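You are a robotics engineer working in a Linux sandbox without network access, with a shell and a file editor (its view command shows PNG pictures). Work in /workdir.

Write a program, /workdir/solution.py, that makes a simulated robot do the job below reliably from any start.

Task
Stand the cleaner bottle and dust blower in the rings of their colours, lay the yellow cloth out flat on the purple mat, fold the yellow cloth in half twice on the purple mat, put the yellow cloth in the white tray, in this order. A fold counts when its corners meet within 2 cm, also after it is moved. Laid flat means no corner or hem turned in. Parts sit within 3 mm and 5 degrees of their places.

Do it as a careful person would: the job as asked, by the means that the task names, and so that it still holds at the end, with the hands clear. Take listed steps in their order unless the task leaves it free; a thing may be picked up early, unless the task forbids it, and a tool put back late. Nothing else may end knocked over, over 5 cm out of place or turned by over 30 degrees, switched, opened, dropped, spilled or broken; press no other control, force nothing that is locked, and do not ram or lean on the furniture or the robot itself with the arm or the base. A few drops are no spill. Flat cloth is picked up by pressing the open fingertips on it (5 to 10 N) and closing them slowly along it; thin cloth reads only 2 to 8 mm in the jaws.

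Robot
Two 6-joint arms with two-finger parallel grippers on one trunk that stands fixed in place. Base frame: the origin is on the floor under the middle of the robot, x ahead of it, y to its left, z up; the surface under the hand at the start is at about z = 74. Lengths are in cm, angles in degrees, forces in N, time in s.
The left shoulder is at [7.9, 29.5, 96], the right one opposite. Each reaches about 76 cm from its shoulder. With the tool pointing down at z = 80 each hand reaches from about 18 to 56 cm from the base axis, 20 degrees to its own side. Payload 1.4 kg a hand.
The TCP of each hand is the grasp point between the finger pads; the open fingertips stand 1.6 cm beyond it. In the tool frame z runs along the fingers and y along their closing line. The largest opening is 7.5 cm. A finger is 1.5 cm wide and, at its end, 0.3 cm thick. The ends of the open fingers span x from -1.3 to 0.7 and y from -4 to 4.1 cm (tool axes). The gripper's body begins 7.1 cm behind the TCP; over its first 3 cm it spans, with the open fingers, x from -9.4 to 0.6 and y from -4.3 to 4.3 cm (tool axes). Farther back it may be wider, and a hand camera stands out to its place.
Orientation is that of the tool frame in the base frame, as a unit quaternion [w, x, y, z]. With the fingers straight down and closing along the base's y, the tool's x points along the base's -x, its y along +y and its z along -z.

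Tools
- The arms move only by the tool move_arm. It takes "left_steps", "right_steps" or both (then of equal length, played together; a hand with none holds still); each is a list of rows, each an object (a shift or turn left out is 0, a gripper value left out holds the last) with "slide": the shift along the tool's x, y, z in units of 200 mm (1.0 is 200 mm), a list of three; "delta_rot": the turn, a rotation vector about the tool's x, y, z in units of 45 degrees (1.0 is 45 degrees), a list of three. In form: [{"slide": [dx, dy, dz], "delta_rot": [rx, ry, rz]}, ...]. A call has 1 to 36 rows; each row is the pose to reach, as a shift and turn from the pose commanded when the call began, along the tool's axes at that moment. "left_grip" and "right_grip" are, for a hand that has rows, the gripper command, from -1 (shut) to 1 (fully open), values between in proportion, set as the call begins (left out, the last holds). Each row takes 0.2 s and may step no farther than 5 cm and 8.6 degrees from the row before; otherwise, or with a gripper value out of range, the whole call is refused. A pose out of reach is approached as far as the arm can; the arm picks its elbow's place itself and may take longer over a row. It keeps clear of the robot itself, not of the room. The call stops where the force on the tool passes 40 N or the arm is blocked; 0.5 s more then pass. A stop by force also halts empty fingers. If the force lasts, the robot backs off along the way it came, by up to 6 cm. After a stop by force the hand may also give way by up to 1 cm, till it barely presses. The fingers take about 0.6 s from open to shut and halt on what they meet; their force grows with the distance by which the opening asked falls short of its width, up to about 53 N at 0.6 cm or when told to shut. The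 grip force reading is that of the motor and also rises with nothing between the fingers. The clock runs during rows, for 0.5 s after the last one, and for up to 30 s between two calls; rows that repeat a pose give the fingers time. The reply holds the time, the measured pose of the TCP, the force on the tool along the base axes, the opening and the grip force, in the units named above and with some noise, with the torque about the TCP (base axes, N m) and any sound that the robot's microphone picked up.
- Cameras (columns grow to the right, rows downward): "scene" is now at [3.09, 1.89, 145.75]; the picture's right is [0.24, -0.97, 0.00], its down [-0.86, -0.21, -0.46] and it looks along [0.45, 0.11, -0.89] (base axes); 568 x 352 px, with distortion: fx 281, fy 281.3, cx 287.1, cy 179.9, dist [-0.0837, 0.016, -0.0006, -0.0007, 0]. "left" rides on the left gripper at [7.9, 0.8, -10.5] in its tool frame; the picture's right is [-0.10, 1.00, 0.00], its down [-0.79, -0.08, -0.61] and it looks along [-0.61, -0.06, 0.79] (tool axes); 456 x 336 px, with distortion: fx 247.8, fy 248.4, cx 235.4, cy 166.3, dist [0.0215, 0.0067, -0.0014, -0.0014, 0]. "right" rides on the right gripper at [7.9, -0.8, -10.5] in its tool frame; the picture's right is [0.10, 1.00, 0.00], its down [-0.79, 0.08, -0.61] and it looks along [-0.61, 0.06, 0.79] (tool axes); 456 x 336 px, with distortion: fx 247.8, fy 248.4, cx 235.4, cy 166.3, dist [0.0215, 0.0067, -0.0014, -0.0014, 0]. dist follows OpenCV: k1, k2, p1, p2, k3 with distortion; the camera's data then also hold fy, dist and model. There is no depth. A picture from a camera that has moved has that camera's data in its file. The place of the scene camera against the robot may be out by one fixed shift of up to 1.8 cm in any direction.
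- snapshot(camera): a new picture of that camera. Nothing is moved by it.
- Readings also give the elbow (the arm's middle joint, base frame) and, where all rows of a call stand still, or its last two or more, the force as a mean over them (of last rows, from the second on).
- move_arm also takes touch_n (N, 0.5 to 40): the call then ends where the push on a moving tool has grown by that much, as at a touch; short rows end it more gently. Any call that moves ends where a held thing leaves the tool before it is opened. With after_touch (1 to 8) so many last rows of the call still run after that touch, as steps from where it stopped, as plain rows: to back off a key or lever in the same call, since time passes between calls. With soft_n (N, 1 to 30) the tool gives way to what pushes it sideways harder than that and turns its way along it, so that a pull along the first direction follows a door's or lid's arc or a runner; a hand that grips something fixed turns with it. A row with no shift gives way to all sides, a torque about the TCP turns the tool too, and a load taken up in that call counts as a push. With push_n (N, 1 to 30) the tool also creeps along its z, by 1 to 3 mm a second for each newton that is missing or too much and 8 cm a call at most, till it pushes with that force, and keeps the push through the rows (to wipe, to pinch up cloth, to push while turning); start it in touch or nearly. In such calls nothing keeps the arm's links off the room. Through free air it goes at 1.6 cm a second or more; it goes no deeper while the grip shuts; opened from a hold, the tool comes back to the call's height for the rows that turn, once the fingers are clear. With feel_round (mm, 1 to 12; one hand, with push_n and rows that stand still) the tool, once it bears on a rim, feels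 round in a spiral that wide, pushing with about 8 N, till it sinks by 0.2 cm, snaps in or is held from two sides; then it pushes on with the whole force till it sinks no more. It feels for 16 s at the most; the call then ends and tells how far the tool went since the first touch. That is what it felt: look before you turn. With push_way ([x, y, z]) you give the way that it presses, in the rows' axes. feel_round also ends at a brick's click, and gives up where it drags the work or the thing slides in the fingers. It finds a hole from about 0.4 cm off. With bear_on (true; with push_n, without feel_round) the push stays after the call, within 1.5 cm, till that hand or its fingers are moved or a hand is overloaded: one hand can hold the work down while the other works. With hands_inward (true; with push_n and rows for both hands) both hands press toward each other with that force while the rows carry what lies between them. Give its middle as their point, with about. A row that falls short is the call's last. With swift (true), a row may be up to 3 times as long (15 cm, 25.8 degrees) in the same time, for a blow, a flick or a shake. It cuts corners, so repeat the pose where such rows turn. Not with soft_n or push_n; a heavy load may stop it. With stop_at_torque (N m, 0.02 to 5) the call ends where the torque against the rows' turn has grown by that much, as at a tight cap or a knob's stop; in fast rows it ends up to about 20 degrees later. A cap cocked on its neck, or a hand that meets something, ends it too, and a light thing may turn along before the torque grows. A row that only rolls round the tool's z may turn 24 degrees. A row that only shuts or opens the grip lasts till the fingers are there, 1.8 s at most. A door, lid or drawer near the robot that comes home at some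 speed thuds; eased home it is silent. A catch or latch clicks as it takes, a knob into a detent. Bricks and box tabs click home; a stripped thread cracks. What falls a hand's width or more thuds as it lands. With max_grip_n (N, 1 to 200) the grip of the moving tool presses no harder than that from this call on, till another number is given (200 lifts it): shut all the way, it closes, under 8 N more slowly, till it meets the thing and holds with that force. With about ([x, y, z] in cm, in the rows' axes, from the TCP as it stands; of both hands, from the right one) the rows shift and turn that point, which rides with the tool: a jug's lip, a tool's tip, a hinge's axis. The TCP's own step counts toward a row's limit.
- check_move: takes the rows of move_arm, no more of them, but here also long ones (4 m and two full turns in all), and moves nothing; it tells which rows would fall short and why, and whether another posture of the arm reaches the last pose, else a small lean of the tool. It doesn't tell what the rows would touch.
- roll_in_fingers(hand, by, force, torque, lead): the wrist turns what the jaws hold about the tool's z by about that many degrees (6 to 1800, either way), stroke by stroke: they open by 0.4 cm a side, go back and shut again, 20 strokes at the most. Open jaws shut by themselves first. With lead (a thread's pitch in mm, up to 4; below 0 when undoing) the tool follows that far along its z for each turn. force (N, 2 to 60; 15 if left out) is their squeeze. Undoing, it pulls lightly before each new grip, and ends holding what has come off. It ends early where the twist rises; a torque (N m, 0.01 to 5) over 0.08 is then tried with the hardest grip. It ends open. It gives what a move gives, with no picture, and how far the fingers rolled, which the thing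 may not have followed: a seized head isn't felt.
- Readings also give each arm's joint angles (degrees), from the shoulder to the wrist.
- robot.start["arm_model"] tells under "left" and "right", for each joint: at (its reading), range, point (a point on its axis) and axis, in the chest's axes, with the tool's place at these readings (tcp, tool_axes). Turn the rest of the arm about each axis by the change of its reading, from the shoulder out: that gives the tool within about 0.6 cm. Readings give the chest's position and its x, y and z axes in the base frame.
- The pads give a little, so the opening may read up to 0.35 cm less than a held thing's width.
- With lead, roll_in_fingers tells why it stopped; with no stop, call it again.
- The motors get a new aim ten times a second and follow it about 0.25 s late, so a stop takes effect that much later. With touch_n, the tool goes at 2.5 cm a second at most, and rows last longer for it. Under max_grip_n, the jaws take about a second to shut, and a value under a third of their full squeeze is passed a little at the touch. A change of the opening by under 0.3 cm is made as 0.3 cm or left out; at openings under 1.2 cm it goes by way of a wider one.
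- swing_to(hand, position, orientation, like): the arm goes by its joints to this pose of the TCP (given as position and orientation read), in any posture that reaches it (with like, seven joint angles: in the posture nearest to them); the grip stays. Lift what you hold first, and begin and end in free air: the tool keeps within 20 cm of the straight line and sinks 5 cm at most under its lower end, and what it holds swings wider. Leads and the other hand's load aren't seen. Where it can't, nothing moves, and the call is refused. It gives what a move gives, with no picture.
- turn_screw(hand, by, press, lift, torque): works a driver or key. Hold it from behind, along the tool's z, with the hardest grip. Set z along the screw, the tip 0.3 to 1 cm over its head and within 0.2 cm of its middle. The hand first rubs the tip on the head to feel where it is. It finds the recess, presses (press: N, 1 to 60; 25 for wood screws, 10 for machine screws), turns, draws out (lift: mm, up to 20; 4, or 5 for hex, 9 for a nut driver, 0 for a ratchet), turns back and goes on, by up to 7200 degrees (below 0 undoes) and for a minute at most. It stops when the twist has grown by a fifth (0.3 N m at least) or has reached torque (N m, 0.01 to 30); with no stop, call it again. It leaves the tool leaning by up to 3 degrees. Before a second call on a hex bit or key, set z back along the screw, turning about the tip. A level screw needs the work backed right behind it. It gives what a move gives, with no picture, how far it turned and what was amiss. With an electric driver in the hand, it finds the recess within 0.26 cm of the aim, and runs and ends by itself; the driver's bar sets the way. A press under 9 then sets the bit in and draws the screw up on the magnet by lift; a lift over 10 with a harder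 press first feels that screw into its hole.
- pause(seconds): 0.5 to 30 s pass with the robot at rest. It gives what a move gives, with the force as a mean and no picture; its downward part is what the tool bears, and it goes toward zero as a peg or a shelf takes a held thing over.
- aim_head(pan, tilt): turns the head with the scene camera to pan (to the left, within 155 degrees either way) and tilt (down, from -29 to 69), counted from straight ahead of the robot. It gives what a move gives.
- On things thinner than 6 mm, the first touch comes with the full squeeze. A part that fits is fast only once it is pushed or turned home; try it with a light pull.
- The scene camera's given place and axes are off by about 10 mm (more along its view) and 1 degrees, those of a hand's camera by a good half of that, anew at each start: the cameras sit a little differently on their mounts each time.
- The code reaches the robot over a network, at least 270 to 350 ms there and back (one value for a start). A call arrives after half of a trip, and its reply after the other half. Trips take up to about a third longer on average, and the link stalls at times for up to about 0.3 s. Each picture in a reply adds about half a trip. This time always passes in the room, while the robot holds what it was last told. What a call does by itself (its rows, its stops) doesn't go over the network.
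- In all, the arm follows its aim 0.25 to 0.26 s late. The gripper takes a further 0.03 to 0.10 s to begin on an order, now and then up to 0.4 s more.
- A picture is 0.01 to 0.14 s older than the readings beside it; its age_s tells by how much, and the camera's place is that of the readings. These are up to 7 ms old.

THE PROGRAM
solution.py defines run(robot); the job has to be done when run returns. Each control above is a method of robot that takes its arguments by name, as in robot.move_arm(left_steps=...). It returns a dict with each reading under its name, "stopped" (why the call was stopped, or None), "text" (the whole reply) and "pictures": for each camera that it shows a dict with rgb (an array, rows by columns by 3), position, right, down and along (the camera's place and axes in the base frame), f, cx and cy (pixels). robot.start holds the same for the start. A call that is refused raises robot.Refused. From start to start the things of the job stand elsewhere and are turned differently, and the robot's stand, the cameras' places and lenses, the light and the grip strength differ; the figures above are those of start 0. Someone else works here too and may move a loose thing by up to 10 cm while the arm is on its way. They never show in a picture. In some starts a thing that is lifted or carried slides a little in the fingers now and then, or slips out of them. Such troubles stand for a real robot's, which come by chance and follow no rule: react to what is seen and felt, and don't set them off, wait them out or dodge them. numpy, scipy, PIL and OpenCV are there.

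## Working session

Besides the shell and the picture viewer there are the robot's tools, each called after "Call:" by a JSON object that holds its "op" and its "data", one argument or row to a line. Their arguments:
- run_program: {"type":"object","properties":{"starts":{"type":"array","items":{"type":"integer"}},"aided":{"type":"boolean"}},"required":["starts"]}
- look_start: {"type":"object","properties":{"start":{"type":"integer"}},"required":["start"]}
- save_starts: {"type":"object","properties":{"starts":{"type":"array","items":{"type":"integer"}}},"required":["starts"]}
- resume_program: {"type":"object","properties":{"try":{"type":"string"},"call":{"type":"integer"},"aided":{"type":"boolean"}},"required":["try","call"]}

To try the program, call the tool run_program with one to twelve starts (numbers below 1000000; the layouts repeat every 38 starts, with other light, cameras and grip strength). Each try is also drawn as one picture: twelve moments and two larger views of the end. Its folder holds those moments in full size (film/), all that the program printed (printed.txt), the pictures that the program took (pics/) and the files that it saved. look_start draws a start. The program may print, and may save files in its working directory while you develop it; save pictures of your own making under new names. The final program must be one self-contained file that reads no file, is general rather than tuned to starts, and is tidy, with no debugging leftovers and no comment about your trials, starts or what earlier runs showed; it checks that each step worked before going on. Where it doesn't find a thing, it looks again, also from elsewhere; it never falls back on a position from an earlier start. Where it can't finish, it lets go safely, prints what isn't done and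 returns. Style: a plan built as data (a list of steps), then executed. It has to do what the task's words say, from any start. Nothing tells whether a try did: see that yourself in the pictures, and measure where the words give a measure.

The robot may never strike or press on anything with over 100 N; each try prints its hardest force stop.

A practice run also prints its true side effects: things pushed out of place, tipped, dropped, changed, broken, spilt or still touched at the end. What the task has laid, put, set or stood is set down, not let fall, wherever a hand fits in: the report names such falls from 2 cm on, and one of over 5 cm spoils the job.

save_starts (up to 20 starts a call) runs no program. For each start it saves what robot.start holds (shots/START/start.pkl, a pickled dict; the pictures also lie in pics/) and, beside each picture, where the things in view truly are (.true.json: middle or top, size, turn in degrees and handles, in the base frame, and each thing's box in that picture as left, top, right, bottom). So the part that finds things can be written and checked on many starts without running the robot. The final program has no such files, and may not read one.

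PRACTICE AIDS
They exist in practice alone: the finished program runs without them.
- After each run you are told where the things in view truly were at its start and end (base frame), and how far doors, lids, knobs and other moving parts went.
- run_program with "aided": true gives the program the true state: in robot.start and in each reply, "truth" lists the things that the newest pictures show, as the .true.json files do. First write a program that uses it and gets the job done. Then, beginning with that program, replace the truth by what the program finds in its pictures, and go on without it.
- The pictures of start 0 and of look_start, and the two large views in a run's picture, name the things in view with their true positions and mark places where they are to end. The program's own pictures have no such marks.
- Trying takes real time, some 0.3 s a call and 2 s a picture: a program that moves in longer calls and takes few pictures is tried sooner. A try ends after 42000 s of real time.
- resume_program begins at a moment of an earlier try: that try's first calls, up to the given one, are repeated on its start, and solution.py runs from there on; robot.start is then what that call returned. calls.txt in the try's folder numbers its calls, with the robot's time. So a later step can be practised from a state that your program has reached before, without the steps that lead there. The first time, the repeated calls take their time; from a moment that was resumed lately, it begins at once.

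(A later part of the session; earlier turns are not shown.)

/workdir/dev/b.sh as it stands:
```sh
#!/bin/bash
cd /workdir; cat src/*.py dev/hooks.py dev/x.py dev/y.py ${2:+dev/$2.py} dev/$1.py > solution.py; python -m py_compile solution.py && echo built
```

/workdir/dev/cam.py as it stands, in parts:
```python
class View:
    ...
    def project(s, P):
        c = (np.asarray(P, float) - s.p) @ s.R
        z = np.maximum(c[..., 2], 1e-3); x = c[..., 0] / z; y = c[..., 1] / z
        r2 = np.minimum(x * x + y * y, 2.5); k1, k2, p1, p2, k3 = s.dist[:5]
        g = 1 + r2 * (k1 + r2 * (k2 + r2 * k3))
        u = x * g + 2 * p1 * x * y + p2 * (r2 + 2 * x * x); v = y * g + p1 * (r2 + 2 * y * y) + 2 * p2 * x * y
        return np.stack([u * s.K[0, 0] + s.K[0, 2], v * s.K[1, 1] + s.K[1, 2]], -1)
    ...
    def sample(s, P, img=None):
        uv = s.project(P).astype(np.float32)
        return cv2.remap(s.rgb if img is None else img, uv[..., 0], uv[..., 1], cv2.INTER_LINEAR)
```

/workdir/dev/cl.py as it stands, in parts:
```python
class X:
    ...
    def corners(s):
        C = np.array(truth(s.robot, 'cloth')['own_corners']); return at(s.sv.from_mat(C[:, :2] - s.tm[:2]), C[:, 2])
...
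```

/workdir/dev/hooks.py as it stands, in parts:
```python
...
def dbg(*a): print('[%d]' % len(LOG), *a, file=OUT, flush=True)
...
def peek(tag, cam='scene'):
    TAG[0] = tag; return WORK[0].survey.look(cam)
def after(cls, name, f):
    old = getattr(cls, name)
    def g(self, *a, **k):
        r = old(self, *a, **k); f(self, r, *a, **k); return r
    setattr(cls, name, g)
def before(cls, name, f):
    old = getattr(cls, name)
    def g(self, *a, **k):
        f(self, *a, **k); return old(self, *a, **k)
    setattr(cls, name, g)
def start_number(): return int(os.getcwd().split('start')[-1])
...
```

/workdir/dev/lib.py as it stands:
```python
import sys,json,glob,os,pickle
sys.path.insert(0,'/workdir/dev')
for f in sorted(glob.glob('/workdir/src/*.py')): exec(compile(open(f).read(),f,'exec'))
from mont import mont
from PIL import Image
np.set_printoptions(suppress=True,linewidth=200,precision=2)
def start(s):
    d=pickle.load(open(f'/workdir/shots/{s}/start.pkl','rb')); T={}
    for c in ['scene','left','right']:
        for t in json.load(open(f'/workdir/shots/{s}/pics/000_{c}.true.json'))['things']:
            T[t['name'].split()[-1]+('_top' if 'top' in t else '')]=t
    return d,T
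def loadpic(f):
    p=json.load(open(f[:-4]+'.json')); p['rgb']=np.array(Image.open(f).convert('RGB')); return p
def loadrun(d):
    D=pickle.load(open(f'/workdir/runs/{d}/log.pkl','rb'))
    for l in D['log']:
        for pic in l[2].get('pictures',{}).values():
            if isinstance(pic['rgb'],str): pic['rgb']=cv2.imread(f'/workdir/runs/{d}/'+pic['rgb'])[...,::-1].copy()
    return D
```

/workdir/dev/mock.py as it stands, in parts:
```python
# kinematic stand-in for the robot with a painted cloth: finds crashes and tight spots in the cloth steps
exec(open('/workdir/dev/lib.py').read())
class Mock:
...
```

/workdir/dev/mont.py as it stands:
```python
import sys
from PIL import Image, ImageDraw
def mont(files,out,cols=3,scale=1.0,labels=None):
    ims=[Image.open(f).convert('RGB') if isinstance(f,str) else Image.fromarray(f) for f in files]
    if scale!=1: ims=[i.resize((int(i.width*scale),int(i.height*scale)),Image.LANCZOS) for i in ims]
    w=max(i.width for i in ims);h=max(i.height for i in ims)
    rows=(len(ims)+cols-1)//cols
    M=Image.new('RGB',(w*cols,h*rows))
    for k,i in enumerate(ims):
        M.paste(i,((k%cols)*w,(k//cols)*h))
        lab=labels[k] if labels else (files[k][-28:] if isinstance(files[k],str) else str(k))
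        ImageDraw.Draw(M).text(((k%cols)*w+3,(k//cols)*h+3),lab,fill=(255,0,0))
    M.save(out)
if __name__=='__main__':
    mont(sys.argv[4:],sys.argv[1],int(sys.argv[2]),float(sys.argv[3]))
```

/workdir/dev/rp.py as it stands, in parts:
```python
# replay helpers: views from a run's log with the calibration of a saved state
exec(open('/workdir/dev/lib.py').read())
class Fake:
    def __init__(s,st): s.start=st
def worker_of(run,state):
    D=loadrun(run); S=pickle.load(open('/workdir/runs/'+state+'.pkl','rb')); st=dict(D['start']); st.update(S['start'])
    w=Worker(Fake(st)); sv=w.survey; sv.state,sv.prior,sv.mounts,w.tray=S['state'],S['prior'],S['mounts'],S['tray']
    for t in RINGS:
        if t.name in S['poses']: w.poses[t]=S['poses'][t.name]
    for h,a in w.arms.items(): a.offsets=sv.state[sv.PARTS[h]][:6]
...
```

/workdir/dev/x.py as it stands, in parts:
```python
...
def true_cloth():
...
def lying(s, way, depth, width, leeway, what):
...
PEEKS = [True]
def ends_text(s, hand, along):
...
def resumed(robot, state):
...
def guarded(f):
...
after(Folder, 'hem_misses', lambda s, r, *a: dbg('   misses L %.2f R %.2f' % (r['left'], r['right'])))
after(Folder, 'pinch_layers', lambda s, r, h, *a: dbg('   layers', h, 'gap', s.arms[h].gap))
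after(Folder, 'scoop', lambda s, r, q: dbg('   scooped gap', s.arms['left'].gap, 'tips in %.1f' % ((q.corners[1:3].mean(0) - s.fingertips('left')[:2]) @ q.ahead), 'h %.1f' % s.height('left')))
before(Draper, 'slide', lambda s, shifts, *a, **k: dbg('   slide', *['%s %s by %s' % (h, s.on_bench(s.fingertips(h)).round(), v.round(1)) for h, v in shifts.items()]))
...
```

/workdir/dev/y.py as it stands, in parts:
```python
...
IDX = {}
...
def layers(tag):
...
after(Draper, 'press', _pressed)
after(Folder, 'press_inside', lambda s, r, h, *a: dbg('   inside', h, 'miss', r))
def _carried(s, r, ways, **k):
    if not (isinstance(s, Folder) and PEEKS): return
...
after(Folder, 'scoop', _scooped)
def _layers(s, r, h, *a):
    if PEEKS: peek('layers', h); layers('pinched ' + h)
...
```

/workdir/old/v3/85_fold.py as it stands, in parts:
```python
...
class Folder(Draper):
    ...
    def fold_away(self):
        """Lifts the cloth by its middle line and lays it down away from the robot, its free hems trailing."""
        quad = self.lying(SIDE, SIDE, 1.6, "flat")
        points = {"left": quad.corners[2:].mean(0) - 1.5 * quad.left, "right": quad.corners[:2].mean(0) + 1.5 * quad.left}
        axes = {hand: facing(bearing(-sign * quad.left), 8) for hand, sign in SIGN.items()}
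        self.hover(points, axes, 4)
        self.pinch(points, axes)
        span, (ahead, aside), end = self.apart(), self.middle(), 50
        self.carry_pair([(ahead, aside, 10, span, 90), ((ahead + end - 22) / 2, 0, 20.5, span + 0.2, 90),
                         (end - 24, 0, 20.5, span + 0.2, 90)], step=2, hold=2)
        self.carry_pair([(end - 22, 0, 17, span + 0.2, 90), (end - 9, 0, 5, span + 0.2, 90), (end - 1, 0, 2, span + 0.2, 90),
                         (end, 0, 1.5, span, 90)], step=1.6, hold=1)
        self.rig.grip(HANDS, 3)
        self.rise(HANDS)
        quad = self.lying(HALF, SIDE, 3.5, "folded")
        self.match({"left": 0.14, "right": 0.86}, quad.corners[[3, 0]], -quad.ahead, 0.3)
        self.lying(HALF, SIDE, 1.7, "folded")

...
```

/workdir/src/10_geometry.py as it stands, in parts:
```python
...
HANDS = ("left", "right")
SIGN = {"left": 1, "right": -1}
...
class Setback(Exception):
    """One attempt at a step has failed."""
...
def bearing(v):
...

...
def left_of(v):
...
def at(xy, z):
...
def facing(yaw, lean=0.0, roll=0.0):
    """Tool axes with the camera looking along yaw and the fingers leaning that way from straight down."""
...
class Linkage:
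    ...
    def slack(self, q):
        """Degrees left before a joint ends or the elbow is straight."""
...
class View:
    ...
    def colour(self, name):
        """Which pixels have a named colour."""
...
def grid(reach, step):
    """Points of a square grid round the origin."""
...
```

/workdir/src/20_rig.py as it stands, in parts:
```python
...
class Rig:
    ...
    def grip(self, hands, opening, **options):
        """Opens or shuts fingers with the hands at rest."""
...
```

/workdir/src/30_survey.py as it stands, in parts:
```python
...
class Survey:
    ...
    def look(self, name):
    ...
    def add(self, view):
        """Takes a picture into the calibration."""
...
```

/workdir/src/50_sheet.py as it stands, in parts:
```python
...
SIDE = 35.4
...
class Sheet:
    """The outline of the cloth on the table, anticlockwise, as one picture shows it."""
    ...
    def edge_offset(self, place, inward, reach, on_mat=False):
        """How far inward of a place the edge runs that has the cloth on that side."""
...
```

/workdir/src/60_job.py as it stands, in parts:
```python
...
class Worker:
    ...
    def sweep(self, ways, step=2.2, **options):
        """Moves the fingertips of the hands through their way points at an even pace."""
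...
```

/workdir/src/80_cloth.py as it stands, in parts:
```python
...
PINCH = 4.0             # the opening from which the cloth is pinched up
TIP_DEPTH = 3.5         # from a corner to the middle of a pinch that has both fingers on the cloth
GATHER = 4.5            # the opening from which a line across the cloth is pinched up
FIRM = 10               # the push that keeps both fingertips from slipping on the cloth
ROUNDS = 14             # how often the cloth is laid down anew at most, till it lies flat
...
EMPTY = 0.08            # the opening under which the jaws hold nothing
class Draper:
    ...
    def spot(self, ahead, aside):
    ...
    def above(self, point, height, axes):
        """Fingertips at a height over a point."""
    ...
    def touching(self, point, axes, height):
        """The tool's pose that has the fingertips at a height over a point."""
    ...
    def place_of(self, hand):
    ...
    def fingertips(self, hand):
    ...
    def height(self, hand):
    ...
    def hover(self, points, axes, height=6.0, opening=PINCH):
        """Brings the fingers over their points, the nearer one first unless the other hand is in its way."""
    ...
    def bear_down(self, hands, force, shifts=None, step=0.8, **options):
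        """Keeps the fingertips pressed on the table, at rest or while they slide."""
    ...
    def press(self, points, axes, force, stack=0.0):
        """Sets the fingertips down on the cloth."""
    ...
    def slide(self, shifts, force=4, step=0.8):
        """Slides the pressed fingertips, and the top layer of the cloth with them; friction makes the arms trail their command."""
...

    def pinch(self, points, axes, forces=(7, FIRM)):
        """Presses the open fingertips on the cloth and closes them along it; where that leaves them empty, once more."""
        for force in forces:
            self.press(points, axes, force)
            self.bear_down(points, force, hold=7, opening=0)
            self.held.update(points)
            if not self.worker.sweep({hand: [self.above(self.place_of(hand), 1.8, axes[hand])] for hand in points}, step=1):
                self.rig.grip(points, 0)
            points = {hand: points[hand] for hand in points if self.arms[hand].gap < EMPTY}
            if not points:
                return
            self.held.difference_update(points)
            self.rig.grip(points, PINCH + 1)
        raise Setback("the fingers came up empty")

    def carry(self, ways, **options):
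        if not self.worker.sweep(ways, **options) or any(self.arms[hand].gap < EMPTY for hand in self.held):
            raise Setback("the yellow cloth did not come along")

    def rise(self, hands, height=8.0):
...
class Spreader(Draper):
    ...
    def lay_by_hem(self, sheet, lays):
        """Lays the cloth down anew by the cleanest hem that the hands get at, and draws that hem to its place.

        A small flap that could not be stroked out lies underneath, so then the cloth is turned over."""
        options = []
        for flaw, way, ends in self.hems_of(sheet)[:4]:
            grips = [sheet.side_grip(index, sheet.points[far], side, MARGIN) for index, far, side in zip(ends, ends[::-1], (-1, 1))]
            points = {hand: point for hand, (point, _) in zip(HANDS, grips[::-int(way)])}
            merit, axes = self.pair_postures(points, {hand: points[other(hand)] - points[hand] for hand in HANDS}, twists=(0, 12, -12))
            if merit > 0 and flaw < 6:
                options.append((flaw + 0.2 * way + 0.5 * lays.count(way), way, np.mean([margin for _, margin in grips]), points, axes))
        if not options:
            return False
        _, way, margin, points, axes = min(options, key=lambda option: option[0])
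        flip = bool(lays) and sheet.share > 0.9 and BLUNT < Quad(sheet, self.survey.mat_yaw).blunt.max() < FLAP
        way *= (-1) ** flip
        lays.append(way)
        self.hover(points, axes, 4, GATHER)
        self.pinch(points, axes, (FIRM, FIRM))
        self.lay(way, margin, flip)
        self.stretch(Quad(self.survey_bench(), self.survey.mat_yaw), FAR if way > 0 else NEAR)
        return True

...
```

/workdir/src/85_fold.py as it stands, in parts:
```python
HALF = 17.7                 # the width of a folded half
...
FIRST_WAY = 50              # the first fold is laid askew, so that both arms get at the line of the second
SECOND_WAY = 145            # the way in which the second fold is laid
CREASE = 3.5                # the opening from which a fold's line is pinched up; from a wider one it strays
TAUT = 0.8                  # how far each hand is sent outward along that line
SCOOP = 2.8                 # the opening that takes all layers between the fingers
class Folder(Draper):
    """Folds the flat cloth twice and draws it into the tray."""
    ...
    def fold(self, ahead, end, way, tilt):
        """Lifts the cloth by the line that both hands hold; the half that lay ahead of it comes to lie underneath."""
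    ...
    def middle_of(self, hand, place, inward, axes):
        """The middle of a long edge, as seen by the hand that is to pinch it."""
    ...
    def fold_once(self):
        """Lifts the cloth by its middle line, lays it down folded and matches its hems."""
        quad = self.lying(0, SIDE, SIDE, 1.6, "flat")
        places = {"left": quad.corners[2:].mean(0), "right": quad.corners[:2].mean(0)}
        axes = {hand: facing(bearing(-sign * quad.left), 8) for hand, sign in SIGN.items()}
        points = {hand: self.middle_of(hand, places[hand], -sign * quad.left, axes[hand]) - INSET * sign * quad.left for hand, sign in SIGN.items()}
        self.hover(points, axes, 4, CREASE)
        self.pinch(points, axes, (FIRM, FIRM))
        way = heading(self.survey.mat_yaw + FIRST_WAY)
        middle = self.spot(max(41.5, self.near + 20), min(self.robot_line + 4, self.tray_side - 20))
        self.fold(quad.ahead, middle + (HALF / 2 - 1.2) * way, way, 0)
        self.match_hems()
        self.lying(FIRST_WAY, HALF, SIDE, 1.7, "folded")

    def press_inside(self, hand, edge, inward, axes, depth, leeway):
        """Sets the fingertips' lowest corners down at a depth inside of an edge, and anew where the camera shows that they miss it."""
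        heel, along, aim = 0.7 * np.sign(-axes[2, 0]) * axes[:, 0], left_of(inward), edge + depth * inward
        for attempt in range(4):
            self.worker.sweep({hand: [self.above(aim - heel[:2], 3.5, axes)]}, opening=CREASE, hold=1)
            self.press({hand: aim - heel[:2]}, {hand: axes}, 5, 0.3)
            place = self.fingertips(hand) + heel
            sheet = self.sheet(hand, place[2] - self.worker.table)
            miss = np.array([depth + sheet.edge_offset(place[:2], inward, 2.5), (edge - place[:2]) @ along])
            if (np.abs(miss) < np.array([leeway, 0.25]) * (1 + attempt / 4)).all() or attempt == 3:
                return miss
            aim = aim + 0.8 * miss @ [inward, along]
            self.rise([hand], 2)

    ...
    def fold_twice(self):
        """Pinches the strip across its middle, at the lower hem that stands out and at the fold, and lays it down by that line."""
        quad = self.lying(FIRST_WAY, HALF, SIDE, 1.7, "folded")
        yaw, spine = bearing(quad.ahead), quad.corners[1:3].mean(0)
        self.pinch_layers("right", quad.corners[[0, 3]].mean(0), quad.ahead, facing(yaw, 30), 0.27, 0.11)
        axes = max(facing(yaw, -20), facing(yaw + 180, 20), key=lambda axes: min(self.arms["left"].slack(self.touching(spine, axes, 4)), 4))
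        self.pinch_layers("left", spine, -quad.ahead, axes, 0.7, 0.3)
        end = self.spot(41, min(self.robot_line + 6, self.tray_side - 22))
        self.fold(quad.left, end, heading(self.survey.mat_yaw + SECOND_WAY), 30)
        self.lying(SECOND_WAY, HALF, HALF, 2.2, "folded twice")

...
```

View /workdir/view/a.png

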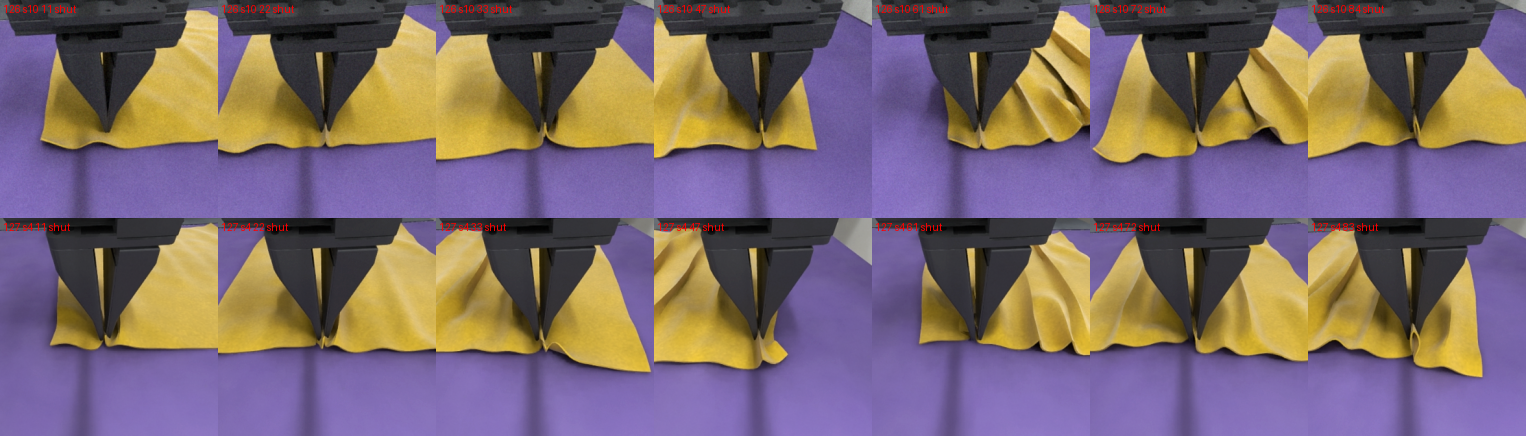

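```bash
cd /workdir; cat > dev/e98.py <<'E'
PEEKS.clear()
def go(robot):
    w = resumed(robot, '120_start%d/stood' % start_number()); d = Folder(w); quad = d.lying(0, SIDE, SIDE, 1.6, "flat"); C = true_cloth()[0]
    mids = {h: C[[IDX[k + h[0].upper()] for k in 'TB'], :2].mean(0) for h in HANDS}
    for x, force, stages, kw in ((0, 8, (4.2, 3.4, 2.4, 1.4, 0.9, 0.5, 0), {}), (-8.05, 5, (4.2, 2.6, 1.2, 0.6, 0), {}), (8.05, 8, (4.2, 1.0, 0), dict(max_grip_n=7))):
        points = {h: mids[h] - 1.7 * s * quad.left + x * quad.ahead for h, s in SIGN.items()}
        axes = {hand: facing(bearing(-sign * quad.left), 8) for hand, sign in SIGN.items()}
        d.hover(points, axes, 3, stages[0]); d.press(points, axes, force); peek('pressed', 'left'); C0 = true_cloth()[0]; F0 = {h: d.fingertips(h) for h in HANDS}
        dbg('>> x', x, 'force', force, kw)
        for o in stages[1:]:
            d.bear_down(points, force, hold=3 + 5 * bool(kw), opening=o, **kw)
            for h in HANDS: peek('o%.1f' % o, h)
            C1 = true_cloth()[0]; text = ''
            for h in HANDS:
                f = (d.fingertips(h) - F0[h])[0]; n, b = ((C1 - C0)[IDX[k + h[0].upper()], 0] for k in 'TB')
                text += ' | %s hand %.2f h %.2f near %.2f far %.2f gap %.2f' % (h, f, d.height(h), n - f, f - b, d.arms[h].gap)
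            dbg('>>   o %.1f' % o, text)
        d.rig.grip(HANDS, 2.5, max_grip_n=200); d.rise(HANDS, 4)
run = guarded(go)
E
bash dev/b.sh e98 z
```

```text
built
```

Call:
{"op": "resume_program", "data": {
  "try": "120_start4",
  "call": 212,
  "aided": true
}}

```text
start 4: the program ran to its end; ended at 579 s after 65 calls; force stops 0; side effects: none; picture: runs/137_start4/film.png
truly, at the start (base frame, cm): blue screen cleaner bottle middle [49.1, 24.4, 81.2], turned 36.0 degrees; red dust blower middle [50.1, 7.2, 80.4], turned 51.0 degrees; yellow cloth middle [43.5, -26.6, 75.7], its own corners [[40.3, -21.2, 74.1], [33.9, -28.8, 74.3], [50.4, -29.6, 74.1], [47.3, -19.0, 74.1]], 27% lying open; purple mat top [54.6, 8.6, 74.0], turned -90.0 degrees; white tray top [36.8, 46.9, 74.4], turned -90.0 degrees; white tray middle [40.6, 46.9, 75.8], turned -90.0 degrees; red-taped hard disk middle [37.6, 74.8, 79.6], turned -90.0 degrees; disk holder middle [37.6, 74.8, 75.6], turned -90.0 degrees
truly, at the end (base frame, cm): yellow cloth middle [45.5, 4.4, 74.4], its own corners [[61.0, -13.1, 74.7], [30.1, -13.2, 74.9], [29.7, 21.7, 74.2], [60.7, 21.3, 74.9]], 88% lying open; purple mat top [54.6, 8.6, 74.0], turned -90.0 degrees; white tray middle [40.6, 46.9, 75.8], turned -90.0 degrees
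```

```bash
cd /workdir; cut -c1-200 runs/137_start4/dbg.txt | grep -v "^\[[0-9]*\]   <"; cat > dev/cu.py <<'E'
# usage: cu.py cols scale run[:n,n] ... [tags]: crops of the hand pictures round the fingertips
exec(open('/workdir/dev/lib.py').read())
cols,k=int(sys.argv[1]),float(sys.argv[2]); ims=[];labs=[]; filt=[a for a in sys.argv[3:] if '_start' not in a]
for spec in (a for a in sys.argv[3:] if '_start' in a):
    run,_,ns=spec.partition(':'); D=loadrun(run); L=D['log']
    for tag,n in sorted(D['extra'],key=lambda e:L[e[1]-1][1]['camera'] if 'sort' in filt else 0):
        c=L[n-1][1]['camera']
        if c=='scene' or (ns and str(n) not in ns.split(',')) or (not ns and not any(f in (tag,tag+':'+c) or (f.endswith('*') and tag.startswith(f[:-1])) for f in filt)): continue
        im=L[n-1][2]['pictures'][c]['rgb'][::-1,::-1][140:250,140:310]
        im=np.clip(im*(215/max(np.percentile(im[...,0],95),60)),0,255).astype(np.uint8)
        ims.append(cv2.resize(im,None,fx=k,fy=k,interpolation=cv2.INTER_CUBIC)); labs.append(f'{run.replace("_start"," s")} {n} {tag} {c[0]}')
mont(ims,'/workdir/view/a.png',cols,1,labs)
E
python dev/cu.py 6 1.55 137_start4 'o*' sort
```

```text
[2]    lying flat ang [ 97.  99. 105. 104.] tipsides [34.8 34.4 34.5 35.3] sides [35.4 35.2 35.  36. ] ragged 0.5 blunt [0.2 0.4 0.5 0.8] mid [43.1  0.3] yaw 2
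[2] corners {'BR': 0, 'TR': 1, 'TL': 2, 'BL': 3}
[8]    pressed left off [-0.16  0.07] h -0.07 right off [0.03 0.15] h 0.15
[9] >> x 0 force 8 {}
[12] >>   o 3.4  | left hand -0.01 h -0.09 near 0.41 far 0.48 gap 3.23 | right hand 0.12 h 0.21 near 0.28 far 0.53 gap 3.33
[15] >>   o 2.4  | left hand 0.11 h -0.08 near 0.90 far 1.00 gap 2.35 | right hand 0.04 h 0.18 near 0.66 far 0.95 gap 2.38
[16]    STOPPED stopped in row 4 (right hand): the held thing left the tool; the commanded pose is now the measured one
[18] >>   o 1.4  | left hand 0.10 h 0.03 near 1.30 far 1.30 gap 1.36 | right hand 0.10 h 0.32 near 1.00 far 1.50 gap 1.39
[21] >>   o 0.9  | left hand 0.23 h -0.08 near 1.27 far 1.83 gap 0.88 | right hand 0.12 h 0.19 near 1.28 far 1.42 gap 0.82
[24] >>   o 0.5  | left hand 0.21 h -0.10 near 1.59 far 1.80 gap 0.44 | right hand 0.23 h 0.19 near 1.68 far 1.53 gap 0.51
[27] >>   o 0.0  | left hand 0.26 h -0.06 near 1.54 far 1.85 gap 0.20 | right hand 0.19 h 0.19 near 1.71 far 1.50 gap 0.20
[35]    pressed left off [ 0.04 -0.17] h 0.08 right off [-0.12 -0.24] h 0.33
[36] >> x -8.05 force 5 {}
[39] >>   o 2.6  | left hand -0.17 h 0.06 near 0.98 far -0.17 gap 2.65 | right hand 0.04 h 0.33 near 0.76 far 0.04 gap 2.58
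[42] >>   o 1.2  | left hand -0.04 h 0.10 near 1.64 far -0.04 gap 1.22 | right hand 0.15 h 0.33 near 1.35 far 0.15 gap 1.19
[45] >>   o 0.6  | left hand -0.06 h 0.04 near 2.06 far -0.06 gap 0.58 | right hand 0.30 h 0.31 near 1.00 far 0.30 gap 0.54
[48] >>   o 0.0  | left hand -0.07 h 0.05 near 2.18 far -0.07 gap 0.20 | right hand 0.28 h 0.31 near 1.12 far 0.28 gap 0.20
[56]    pressed left off [ 0.09 -0.09] h -0.14 right off [ 0.01 -0.06] h 0.17
[57] >> x 8.05 force 8 {'max_grip_n': 7}
[58]    STOPPED stopped in row 1 (left hand): the held thing left the tool; the commanded pose is now the measured one
[60] >>   o 1.0  | left hand 0.07 h 0.01 near 0.03 far 1.17 gap 1.02 | right hand 0.13 h 0.33 near -0.13 far 1.83 gap 0.92
[63] >>   o 0.0  | left hand 0.06 h -0.12 near -0.05 far 1.26 gap 0.27 | right hand 0.12 h 0.18 near -0.02 far 1.82 gap 0.27
[65] == END t=579
```

View /workdir/view/a.png

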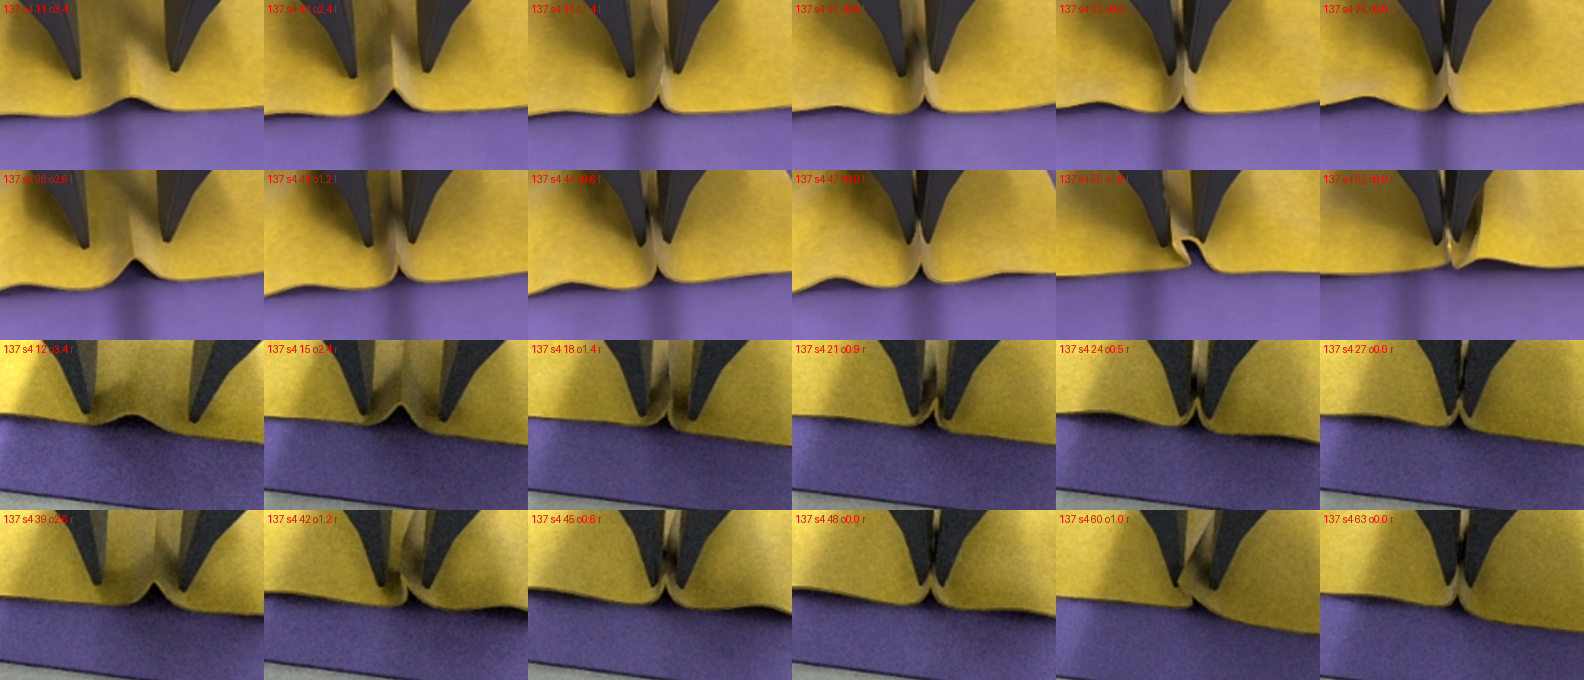

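```bash
cd /workdir; python - <<'E'
p='src/80_cloth.py'; s=open(p).read()
a=s.index("    def pinch(self"); b=s.index("    def carry(self")
s=s[:a]+'''    def gather(self, hands, force, till=0.0):
        """Closes the pressed fingertips bit by bit; shut at once, they would throw the cloth about."""
        for opening in CLOSING:
            if till <= opening < max(self.arms[hand].gap for hand in hands) - 0.35 or opening == till:
                self.bear_down(hands, force, hold=1 if opening else 3, opening=opening)

    def pinch(self, points, axes, forces=(7, FIRM)):
        """Presses the open fingertips on the cloth and closes them along it; where that leaves them empty, once more."""
        for force in forces:
            self.press(points, axes, force)
            self.gather(points, force)
            self.held.update(points)
            if not self.worker.sweep({hand: [self.above(self.place_of(hand), 1.8, axes[hand])] for hand in points}, step=1):
                self.rig.grip(points, 0)
            points = {hand: points[hand] for hand in points if self.arms[hand].gap < EMPTY}
            if not points:
                return
            self.held.difference_update(points)
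            self.rig.grip(points, PINCH + 1)
        raise Setback("the fingers came up empty")

'''+s[b:]
s=s.replace("GATHER = 4.5            # the opening from which a line across the cloth is pinched up\n","CLOSING = (4.0, 3.1, 2.2, 1.4, 0.9, 0.5, 0)     # the openings by which the fingers close on it\n")
s=s.replace("self.hover(points, axes, 4, GATHER)","self.hover(points, axes, 4)")
s=s.replace("FIRM = 10 ","FIRM = 9  ")
open(p,'w').write(s)
p='src/85_fold.py'; s=open(p).read()
s=s.replace("CREASE = 3.5                # the opening from which a fold's line is pinched up; from a wider one it strays\n","")
s=s.replace("self.hover(points, axes, 4, CREASE)","self.hover(points, axes, 4)")
a=s.index("    def press_inside"); b=s.index("        end = self.spot(41,")
s=s[:a]+'''    def press_heels(self, hand, point, axes, force=FIRM):
        """Presses the lowest corners of the open, leaning fingertips on a point; gives where they have come to rest."""
        heel = 0.7 * np.sign(-axes[2, 0]) * axes[:, 0]
        self.worker.sweep({hand: [self.above(point - heel[:2], 3.5, axes)]}, opening=PINCH, hold=1)
        self.press({hand: point - heel[:2]}, {hand: axes}, force, 0.3)
        return self.fingertips(hand) + heel

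    def pinch_hems(self, place, inward):
        """Pinches the strip by the middle of its lower hem, which lifts the upper one into the jaws."""
        hand, axes = "right", facing(bearing(inward), 30)
        aim = self.middle_of(hand, place, inward, axes) + 0.2 * inward
        for _ in range(6):
            heel = self.press_heels(hand, aim, axes)
            self.gather([hand], FIRM, CLOSING[1])
            view, height = self.survey.look(hand), heel[2] - 0.15
            between_fingers = at(heel[:2] + (grid(0.7, 0.1) * [0.2, 1] + [0.45, 0]) @ [inward, left_of(inward)], height)
            if sample(view.colour("yellow"), view.project(between_fingers)).mean() < 0.8:
                self.gather([hand], FIRM)
                if self.arms[hand].gap >= EMPTY:
                    return self.held.add(hand)
                miss = 0.5
            else:
                miss = 0.2 + Sheet(view, self.survey, height - self.worker.table).edge_offset(heel[:2], inward, 2.5)
                self.bear_down([hand], FIRM, hold=1, opening=PINCH)
            self.rise([hand], 2)
            aim = aim + 0.6 * miss * inward
            if abs(miss) < 0.35:
                self.press_heels(hand, aim + 2 * inward, axes, 4)
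                self.slide({hand: 0.6 * inward})
                self.rise([hand], 2)
        raise Setback("the fingers do not get the lower hem")

    def pinch_spine(self, place, inward):
        """Pinches the strip by the middle of its fold."""
        hand, yaw = "left", bearing(inward)
        axes = max(facing(yaw + 180, -20), facing(yaw, 20), key=lambda axes: min(self.arms[hand].slack(self.touching(place, axes, 4)), 4))
        edge = self.middle_of(hand, place, inward, axes)
        for depth in (0.7, 1.3):
            self.press_heels(hand, edge + depth * inward, axes)
            self.gather([hand], FIRM)
            if self.arms[hand].gap >= EMPTY:
                return self.held.add(hand)
            self.rise([hand], 2)
        raise Setback("the fingers came up empty")

    def fold_twice(self):
        """Pinches the strip across its middle, at its hems and at its fold, and lays it down by that line."""
        quad = self.lying(FIRST_WAY, HALF, SIDE, 1.7, "folded")
        self.pinch_hems(quad.corners[[0, 3]].mean(0), quad.ahead)
        self.pinch_spine(quad.corners[1:3].mean(0), -quad.ahead)
'''+s[b:]
open(p,'w').write(s)
p='dev/y.py'; s=open(p).read()
s=s.replace("after(Folder, 'press_inside', lambda s, r, h, *a: dbg('   inside', h, 'miss', r))\n","""def _heels(s, hand, point, axes, *a):
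    f = sys._getframe(2).f_locals
    if 'miss' in f: dbg('   hem miss %.2f' % f['miss'], 'PUSH' if a else '')
before(Folder, 'press_heels', _heels)
def _gather(s, hands, force, till=0):
    f = sys._getframe(2).f_locals
    if 'between_fingers' in f and not till:
        try: d = [-Sheet(f['view'], s.survey, f['height'] - s.worker.table).edge_offset(f['heel'][:2] + k * left_of(f['inward']), f['inward'], 2.5) for k in (3.5, -3.5)]
        except Setback: d = 0
        dbg('   notch yellow %.2f' % sample(f['view'].colour('yellow'), f['view'].project(f['between_fingers'])).mean(), 'depth', np.array(d))
before(Folder, 'gather', _gather)
""")
s=s[:s.index("def _layers")]+"""def _layers(s, h):
    dbg('   layers', h, 'gap', s.arms[h].gap)
    if PEEKS: peek('layers', h); layers('pinched ' + h)
after(Folder, 'pinch_hems', lambda s, r, *a: _layers(s, 'right')); after(Folder, 'pinch_spine', lambda s, r, *a: _layers(s, 'left'))
def _held(s, ahead, end, way, tilt):
    if PEEKS: peek('pinched', 'right'); dbg('   held', *[ends_text(s, h, ahead) for h in HANDS])
before(Folder, 'fold', _held)
"""
open(p,'w').write(s)
p='dev/x.py'; s=open(p).read()
s=s.replace("after(Folder, 'pinch_layers', lambda s, r, h, *a: dbg('   layers', h, 'gap', s.arms[h].gap))\n","")
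open(p,'w').write(s)
E
grep -n GATHER src/*.py; bash dev/b.sh e97
```

```text
built
```

Call:
{"op": "resume_program", "data": {
  "try": "120_start4",
  "call": 212,
  "aided": true
}}

```text
start 4: the program ran to its end; ended at 800 s after 155 calls; force stops 0; side effects: none; picture: runs/138_start4/film.png
truly, at the start (base frame, cm): blue screen cleaner bottle middle [49.1, 24.4, 81.2], turned 36.0 degrees; red dust blower middle [50.1, 7.2, 80.4], turned 51.0 degrees; yellow cloth middle [43.5, -26.6, 75.7], its own corners [[40.3, -21.2, 74.1], [33.9, -28.8, 74.3], [50.4, -29.6, 74.1], [47.3, -19.0, 74.1]], 27% lying open; purple mat top [54.6, 8.6, 74.0], turned -90.0 degrees; white tray top [36.8, 46.9, 74.4], turned -90.0 degrees; white tray middle [40.6, 46.9, 75.8], turned -90.0 degrees; red-taped hard disk middle [37.6, 74.8, 79.6], turned -90.0 degrees; disk holder middle [37.6, 74.8, 75.6], turned -90.0 degrees
truly, at the end (base frame, cm): blue screen cleaner bottle middle [53.0, 51.9, 81.6], turned 69.0 degrees; red dust blower middle [53.0, 42.1, 80.8], turned 93.0 degrees; yellow cloth middle [38.2, 46.2, 74.8], its own corners [[30.6, 36.4, 75.4], [31.9, 38.0, 76.0], [31.3, 36.9, 74.5], [30.8, 36.3, 74.5]], 26% lying open; purple mat top [54.6, 8.6, 74.0], turned -90.0 degrees; white tray top [36.8, 46.9, 74.4], turned -90.0 degrees; white tray middle [40.6, 46.9, 75.8], turned -90.0 degrees; disk holder middle [37.6, 74.8, 75.6], turned -90.0 degrees
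```

```bash
cd /workdir; cut -c1-170 runs/138_start4/dbg.txt | grep -v "^\[[0-9]*\]   <"
```

```text
[1] -- fold_once () t=494
[2]    lying flat ang [ 97.  99. 105. 104.] tipsides [34.8 34.4 34.5 35.3] sides [35.4 35.2 35.  36. ] ragged 0.5 blunt [0.2 0.4 0.5 0.8] mid [43.1  0.3] yaw 2
[2] corners {'BR': 0, 'TR': 1, 'TL': 2, 'BL': 3}
[4]    middle left along -0.24 in 0.18 true along -0.03
[6]    middle right along 0.18 in 0.45 true along 0.38
[12]    pressed left off [-0.07  0.17] h -0.09 right off [-0.03 -0.05] h 0.14
[15]    STOPPED stopped in row 1 (right hand): the held thing left the tool; the commanded pose is now the measured one
[19]    pinched left [42.3 16.4] yaw -89 lean 8 gap 0.20 right [ 43.5 -15.6] yaw 91 lean 8 gap 0.20
[20]    held left gap 0.20 +[37.5 15.9] -[37.6 16.1] right gap 0.20 +[14.2 36.3] -[15.8 37.1]
[22] >> carried L [-2.17  0.49] R [-4.03  1.24] lens T 34.6 B 35.4 z [5.3 5.4 6.1 6.9]
[22]       left [20.08  3.28 21.63] gap 0.20 right [ 44.36 -18.32  21.36] gap 0.20
[24] >> carried L [-0.84  1.62] R [-4.64  2.02] lens T 35.4 B 35.6 z [0.2 0.1 0.7 0.3]
[24]       left [33.93 20.37  1.63] gap 0.20 right [58.74 -1.93  1.67] gap 0.20
[29]    lying folded ang [104.  80. 104. 102.] tipsides [17.7 35.8 17.8 35. ] sides [19.  35.5 17.9 37. ] ragged 1.1 blunt [1.7 0.1 0.2 0.6] mid [40.9  0.4] yaw 47
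[29] >> strip L [-0.84  1.62] R [-4.64  2.02] lens T 35.4 B 35.6 z [0.2 0.1 0.7 0.3]
[31]    misses L 1.44 R 3.57
[37]    pressed left off [ 0.01 -0.04] h 0.08 right off [ 0.14 -0.1 ] h 0.31
[37]    slide right [53. -4.] by [2.9 2.5] left [35. 13.] by [1.4 1. ]
[44]    lying folded ang [117.  98. 101. 105.] tipsides [16.7 34.4 17.3 35. ] sides [17.9 34.8 18.  36.7] ragged 1.1 blunt [1.7 0.  0.3 0.8] mid [42.2  1.6] yaw 50
[44] >> strip L [0.34 0.88] R [-1.26  1.18] lens T 35.3 B 35.6 z [0.4 0.3 0.9 0.4]
[46]    misses L 1.66 R 1.32
[53]    pressed left off [ 0.05 -0.14] h 0.10 right off [-0.08  0.26] h 0.36
[53]    slide right [55. -2.] by [1.  1.2] left [35. 14.] by [1.2 1.5]
[60]    lying folded ang [ 99.  98. 100. 121.] tipsides [16.8 34.5 17.5 35. ] sides [17.4 34.8 18.  36.6] ragged 1.1 blunt [0.8 0.1 0.1 1.5] mid [42.5  2.1] yaw 52
[60] >> strip L [1.63 0.99] R [0.09 1.2 ] lens T 35.4 B 35.5 z [0.4 0.3 1.8 0.4]
[62]    misses L -0.45 R 0.50
[68]    pressed left off [ 0.21 -0.29] h 0.17 right off [0.21 0.26] h 0.37
[68]    slide right [56. -2.] by [0.6 0.5] left [30.  7.] by [-0.1 -0.9]
[75]    lying folded ang [ 98. 102. 100. 109.] tipsides [17.3 34.3 17.3 35.1] sides [17.4 34.9 17.9 36.1] ragged 0.9 blunt [0.8 0.  0.3 1. ] mid [42.6  2. ] yaw 52
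[75] >> strip L [0.7 0.4] R [0.53 1.28] lens T 34.7 B 35.5 z [0.4 0.3 1.5 0.4]
[77]    misses L -0.15 R -0.55
[84]    pressed left off [ 0.05 -0.13] h 0.10 right off [ 0.05 -0.1 ] h 0.26
[84]    slide right [50. -9.] by [-0.7 -0.5] left [35. 14.] by [-0.3 -0.3]
[94]    lying folded ang [ 99. 100. 100. 109.] tipsides [17.3 34.3 17.3 35.1] sides [17.5 34.9 17.9 36.1] ragged 0.8 blunt [0.8 0.  0.2 1. ] mid [42.6  2. ] yaw 52
[94] >> strip L [0.7 0.4] R [0.39 1.3 ] lens T 34.6 B 35.5 z [0.4 0.3 1.6 0.4]
[96]    misses L -0.25 R -0.15
[98]    lying folded ang [ 99. 100. 100. 109.] tipsides [17.3 34.2 17.4 35.1] sides [17.4 34.9 17.9 36.1] ragged 0.8 blunt [0.8 0.1 0.2 1. ] mid [42.6  2. ] yaw 52
[98] >> strip L [0.7 0.4] R [0.39 1.3 ] lens T 34.6 B 35.5 z [0.4 0.3 1.6 0.4]
[98] saved strip
[98] -- fold_twice () t=691
[99]    lying folded ang [ 99.  99. 100. 110.] tipsides [17.2 34.2 17.4 35.1] sides [17.4 34.9 17.9 36.1] ragged 0.8 blunt [0.8 0.1 0.2 1. ] mid [42.6  2. ] yaw 52
[99] >> strip L [0.7 0.4] R [0.39 1.3 ] lens T 34.6 B 35.5 z [0.4 0.3 1.6 0.4]
[101]    middle right along 0.47 in 0.13 true along 0.07
[106]    pressed right off [ 0.12 -0.05] h 0.57
[108]    notch yellow 0.10 depth [-0.14  0.01]
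[112]    STOPPED stopped in row 2 (right hand): the held thing left the tool; the commanded pose is now the measured one
[113]    layers right gap 0.27
[114] >> pinched right L [0.56 0.42] R [0.56 0.92] lens T 31.9 B 32.4 z [0.3 0.2 1.5 0.3]
[116]    middle left along -0.01 in 0.20 true along 0.33
[121]    pressed left off [ 0.21 -0.09] h 0.05
[125]    STOPPED stopped in row 2 (left hand): the held thing left the tool; the commanded pose is now the measured one
[126]    layers left gap 0.2
[127] >> pinched left L [0.68 0.26] R [0.43 0.94] lens T 31.8 B 32.5 z [0.3 0.2 1.4 0.3]
[128]    held left gap 0.20 +[21.8 22.1] -[22.1 21.2] right gap 0.27 +[15.8 15.6] -[17.1 16.1]
[130] >> carried max 4.68 (-0.0 0.0 5.3) (1.2 0.6 5.2) (1.9 0.1 5.1) (4.2 -2.1 5.8)
[130]       left [63.   -1.92 20.01] gap 0.17 right [ 54.57 -13.28  21.79] gap 0.27
[132] >> carried max 2.12 (-0.0 0.0 0.1) (1.1 1.3 0.1) (1.1 1.6 0.8) (1.1 -0.0 1.5)
[132]       left [45.78 11.13  1.54] gap 0.17 right [36.41 -0.31  1.63] gap 0.24
[137]    lying folded twice ang [120. 109. 112. 103.] tipsides [17.2 17.2 16.7 17.6] sides [19.3 17.2 17.3 18.5] ragged 0.8 blunt [1.2 0.7 0.7 0.2] mid [48.2 -2.3] yaw 14
[137] >> PACKET max 2.12 (-0.0 0.0 0.1) (1.1 1.3 0.1) (1.2 1.6 0.8) (1.1 -0.0 1.5)
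[137] saved packet
[137] -- draw_into_tray () t=760
[138]    lying folded twice ang [120. 109. 112. 101.] tipsides [17.2 17.2 17.  17.2] sides [19.3 17.3 17.3 18.4] ragged 0.8 blunt [1.2 0.7 0.7 0.2] mid [48.2 -2.3] yaw 14
[138] >> PACKET max 2.12 (-0.0 0.0 0.1) (1.1 1.3 0.1) (1.2 1.6 0.8) (1.1 -0.0 1.5)
[143]    pressed left off [ 0.23 -0.04] h 1.31
[143]    slide left [40.  3.] by [ 2.6 -2. ]
[146]    scooped gap 0.27 tips in 3.2 h 1.1
[147] >> scooped max 2.22 (-0.0 0.0 0.1) (1.2 1.2 0.1) (1.4 1.6 0.8) (0.2 0.1 1.6)
[147]    margin left -0.9 at [35.78 27.6  78.91]
[150] >> drawn max 2.58 (-0.0 0.0 0.5) (0.6 0.4 0.5) (0.5 0.6 1.4) (-1.1 -0.7 2.1)
[151]    margin left -0.6 at [35.74 53.94 77.71]
[155] == TRAY True max 2.52 (1.3 0.0 2.0) (-0.7 0.2 1.4) (0.1 -0.1 0.5) (-0.7 -0.1 0.5) t=799
[155] >> TRAY max 2.52 (-0.0 0.0 0.5) (0.6 0.5 0.5) (0.5 0.7 1.4) (-1.1 -0.6 2.0)
[155] == END t=799
```

```bash
cd /workdir; python dev/tv.py x.85 c6 mark 138_start4:6,20,22,29,108,114,127,130,137,147,150,155
```

```text
(no output)
```

View /workdir/view/a.png

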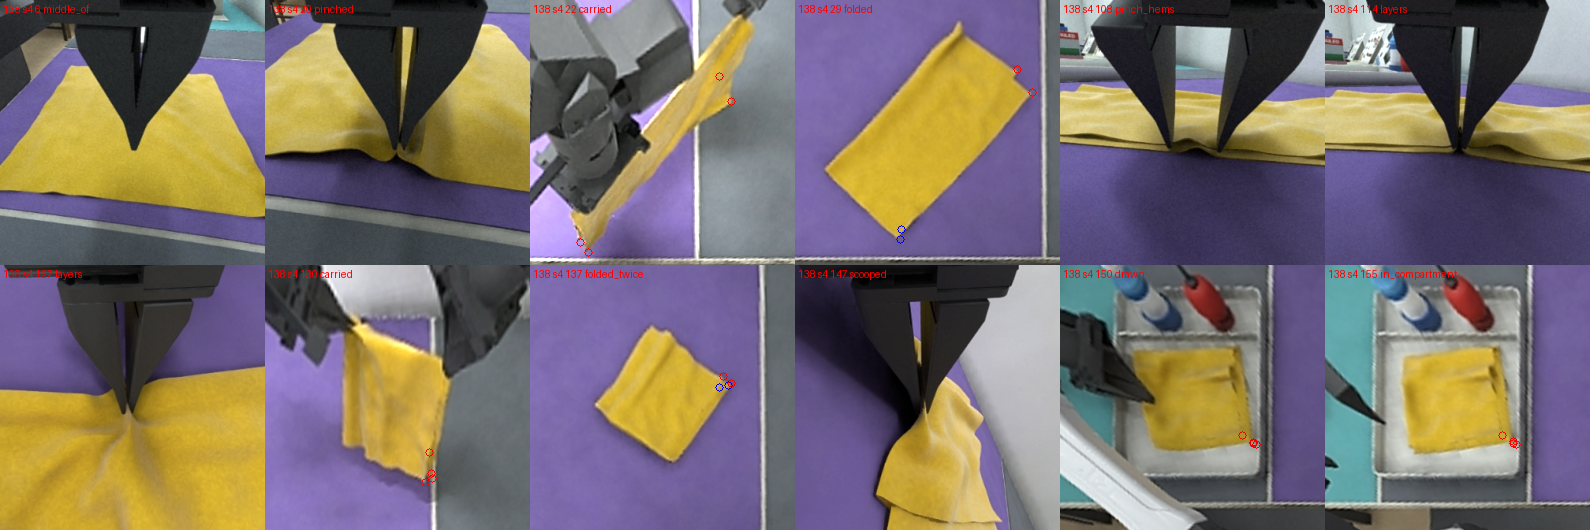

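```bash
cd /workdir; cat > dev/t2.py <<'E'
exec(open('/workdir/dev/lib.py').read())
np.set_printoptions(suppress=True,precision=2,linewidth=200)
D=loadrun(sys.argv[1]); h=sys.argv[2]
for n in range(int(sys.argv[3]),int(sys.argv[4])+1):
    name,kw,r,_=D['log'][n-1]
    if name=='move_arm': print(n,'t',r['t'],{k:(round(v,2) if isinstance(v,float) else v) for k,v in kw.items() if k.startswith(h) or k=='push_n'},r[h+'_position'],'F',r[h+'_ft_force'],'gap',r[h+'_finger_gap'],r[h+'_finger_force'],(r['stopped'] or '')[:30])
E
python dev/t2.py 138_start4 right 10 19; python dev/t2.py 137_start4 right 6 29; python dev/cu.py 3 3 138_start4:20 133_start4:12 129_start4:11 137_start4:27,59,62
```

```text
10 t 512.6 {'right_steps': 3} [45.22, -10.94, 76.65] F [-1.1, -1.2, -0.3] gap 4.01 0.1 
11 t 514.2 {'push_n': 9, 'right_steps': 4} [45.21, -10.96, 76.14] F [-1.3, -1.1, 10.8] gap 4.01 0.4 
12 t 515.9 {'push_n': 9, 'right_steps': 4} [45.22, -10.98, 76.12] F [-2.1, -0.5, 12.0] gap 4.01 0.0 
13 t 517.4 {'push_n': 9, 'right_steps': 2, 'right_grip': -0.17} [45.17, -10.97, 76.14] F [-2.3, 0.5, 10.3] gap 3.06 2.5 
14 t 518.9 {'push_n': 9, 'right_steps': 2, 'right_grip': -0.41} [45.19, -11.03, 76.12] F [-4.5, -1.0, 11.4] gap 2.07 3.1 
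15 t 520.0 {'push_n': 9, 'right_steps': 2, 'right_grip': -0.63} [45.05, -10.99, 76.26] F [1.0, 0.9, 2.7] gap 1.39 0.1 stopped in row 1 (right hand):
16 t 522.0 {'push_n': 9, 'right_steps': 2, 'right_grip': -0.76} [45.06, -10.98, 76.12] F [-1.0, 0.5, 10.9] gap 0.85 0.8 
17 t 523.5 {'push_n': 9, 'right_steps': 2, 'right_grip': -0.87} [45.14, -10.94, 76.11] F [-2.6, -1.8, 10.1] gap 0.54 0.1 
18 t 525.3 {'push_n': 9, 'right_steps': 4, 'right_grip': -1.0} [45.16, -10.94, 76.11] F [-2.6, -0.8, 11.0] gap 0.2 58.9 
19 t 526.6 {'right_steps': 2} [45.08, -10.97, 77.22] F [2.6, 1.9, -0.5] gap 0.2 59.1 
6 t 507.0 {'right_steps': 3} [44.84, -11.43, 76.57] F [-1.2, -0.5, 2.1] gap 4.22 0.0 
7 t 508.6 {'push_n': 8, 'right_steps': 4} [44.83, -11.43, 76.14] F [-2.6, -1.8, 9.5] gap 4.22 0.0 
8 t 510.2 {'push_n': 8, 'right_steps': 4} [44.84, -11.45, 76.13] F [-2.5, -1.6, 9.7] gap 4.22 0.1 
10 t 512.5 {'push_n': 8, 'right_steps': 4, 'right_grip': -0.09} [44.96, -11.43, 76.18] F [0.5, 0.8, 10.2] gap 3.33 0.1 
13 t 515.4 {'push_n': 8, 'right_steps': 4, 'right_grip': -0.36} [44.88, -11.46, 76.15] F [-0.6, 0.5, 10.2] gap 2.38 2.9 
16 t 518.2 {'push_n': 8, 'right_steps': 4, 'right_grip': -0.63} [44.93, -11.52, 76.3] F [-0.2, 0.3, 4.5] gap 1.39 0.9 stopped in row 4 (right hand):
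19 t 521.0 {'push_n': 8, 'right_steps': 4, 'right_grip': -0.76} [44.95, -11.52, 76.17] F [-3.2, -1.2, 9.1] gap 0.82 0.1 
22 t 523.8 {'push_n': 8, 'right_steps': 4, 'right_grip': -0.87} [45.05, -11.55, 76.18] F [-0.2, -0.5, 8.6] gap 0.51 0.1 
25 t 526.6 {'push_n': 8, 'right_steps': 4, 'right_grip': -1.0} [45.02, -11.47, 76.17] F [-2.0, -0.9, 9.8] gap 0.2 59.0 
28 t 528.8 {'right_steps': 1, 'right_grip': -0.33} [45.75, -11.43, 76.23] F [2.8, 1.2, 11.6] gap 2.48 0.0 
29 t 530.2 {'right_steps': 3} [44.92, -11.67, 79.45] F [0.7, 0.8, -2.3] gap 2.52 0.1 
```

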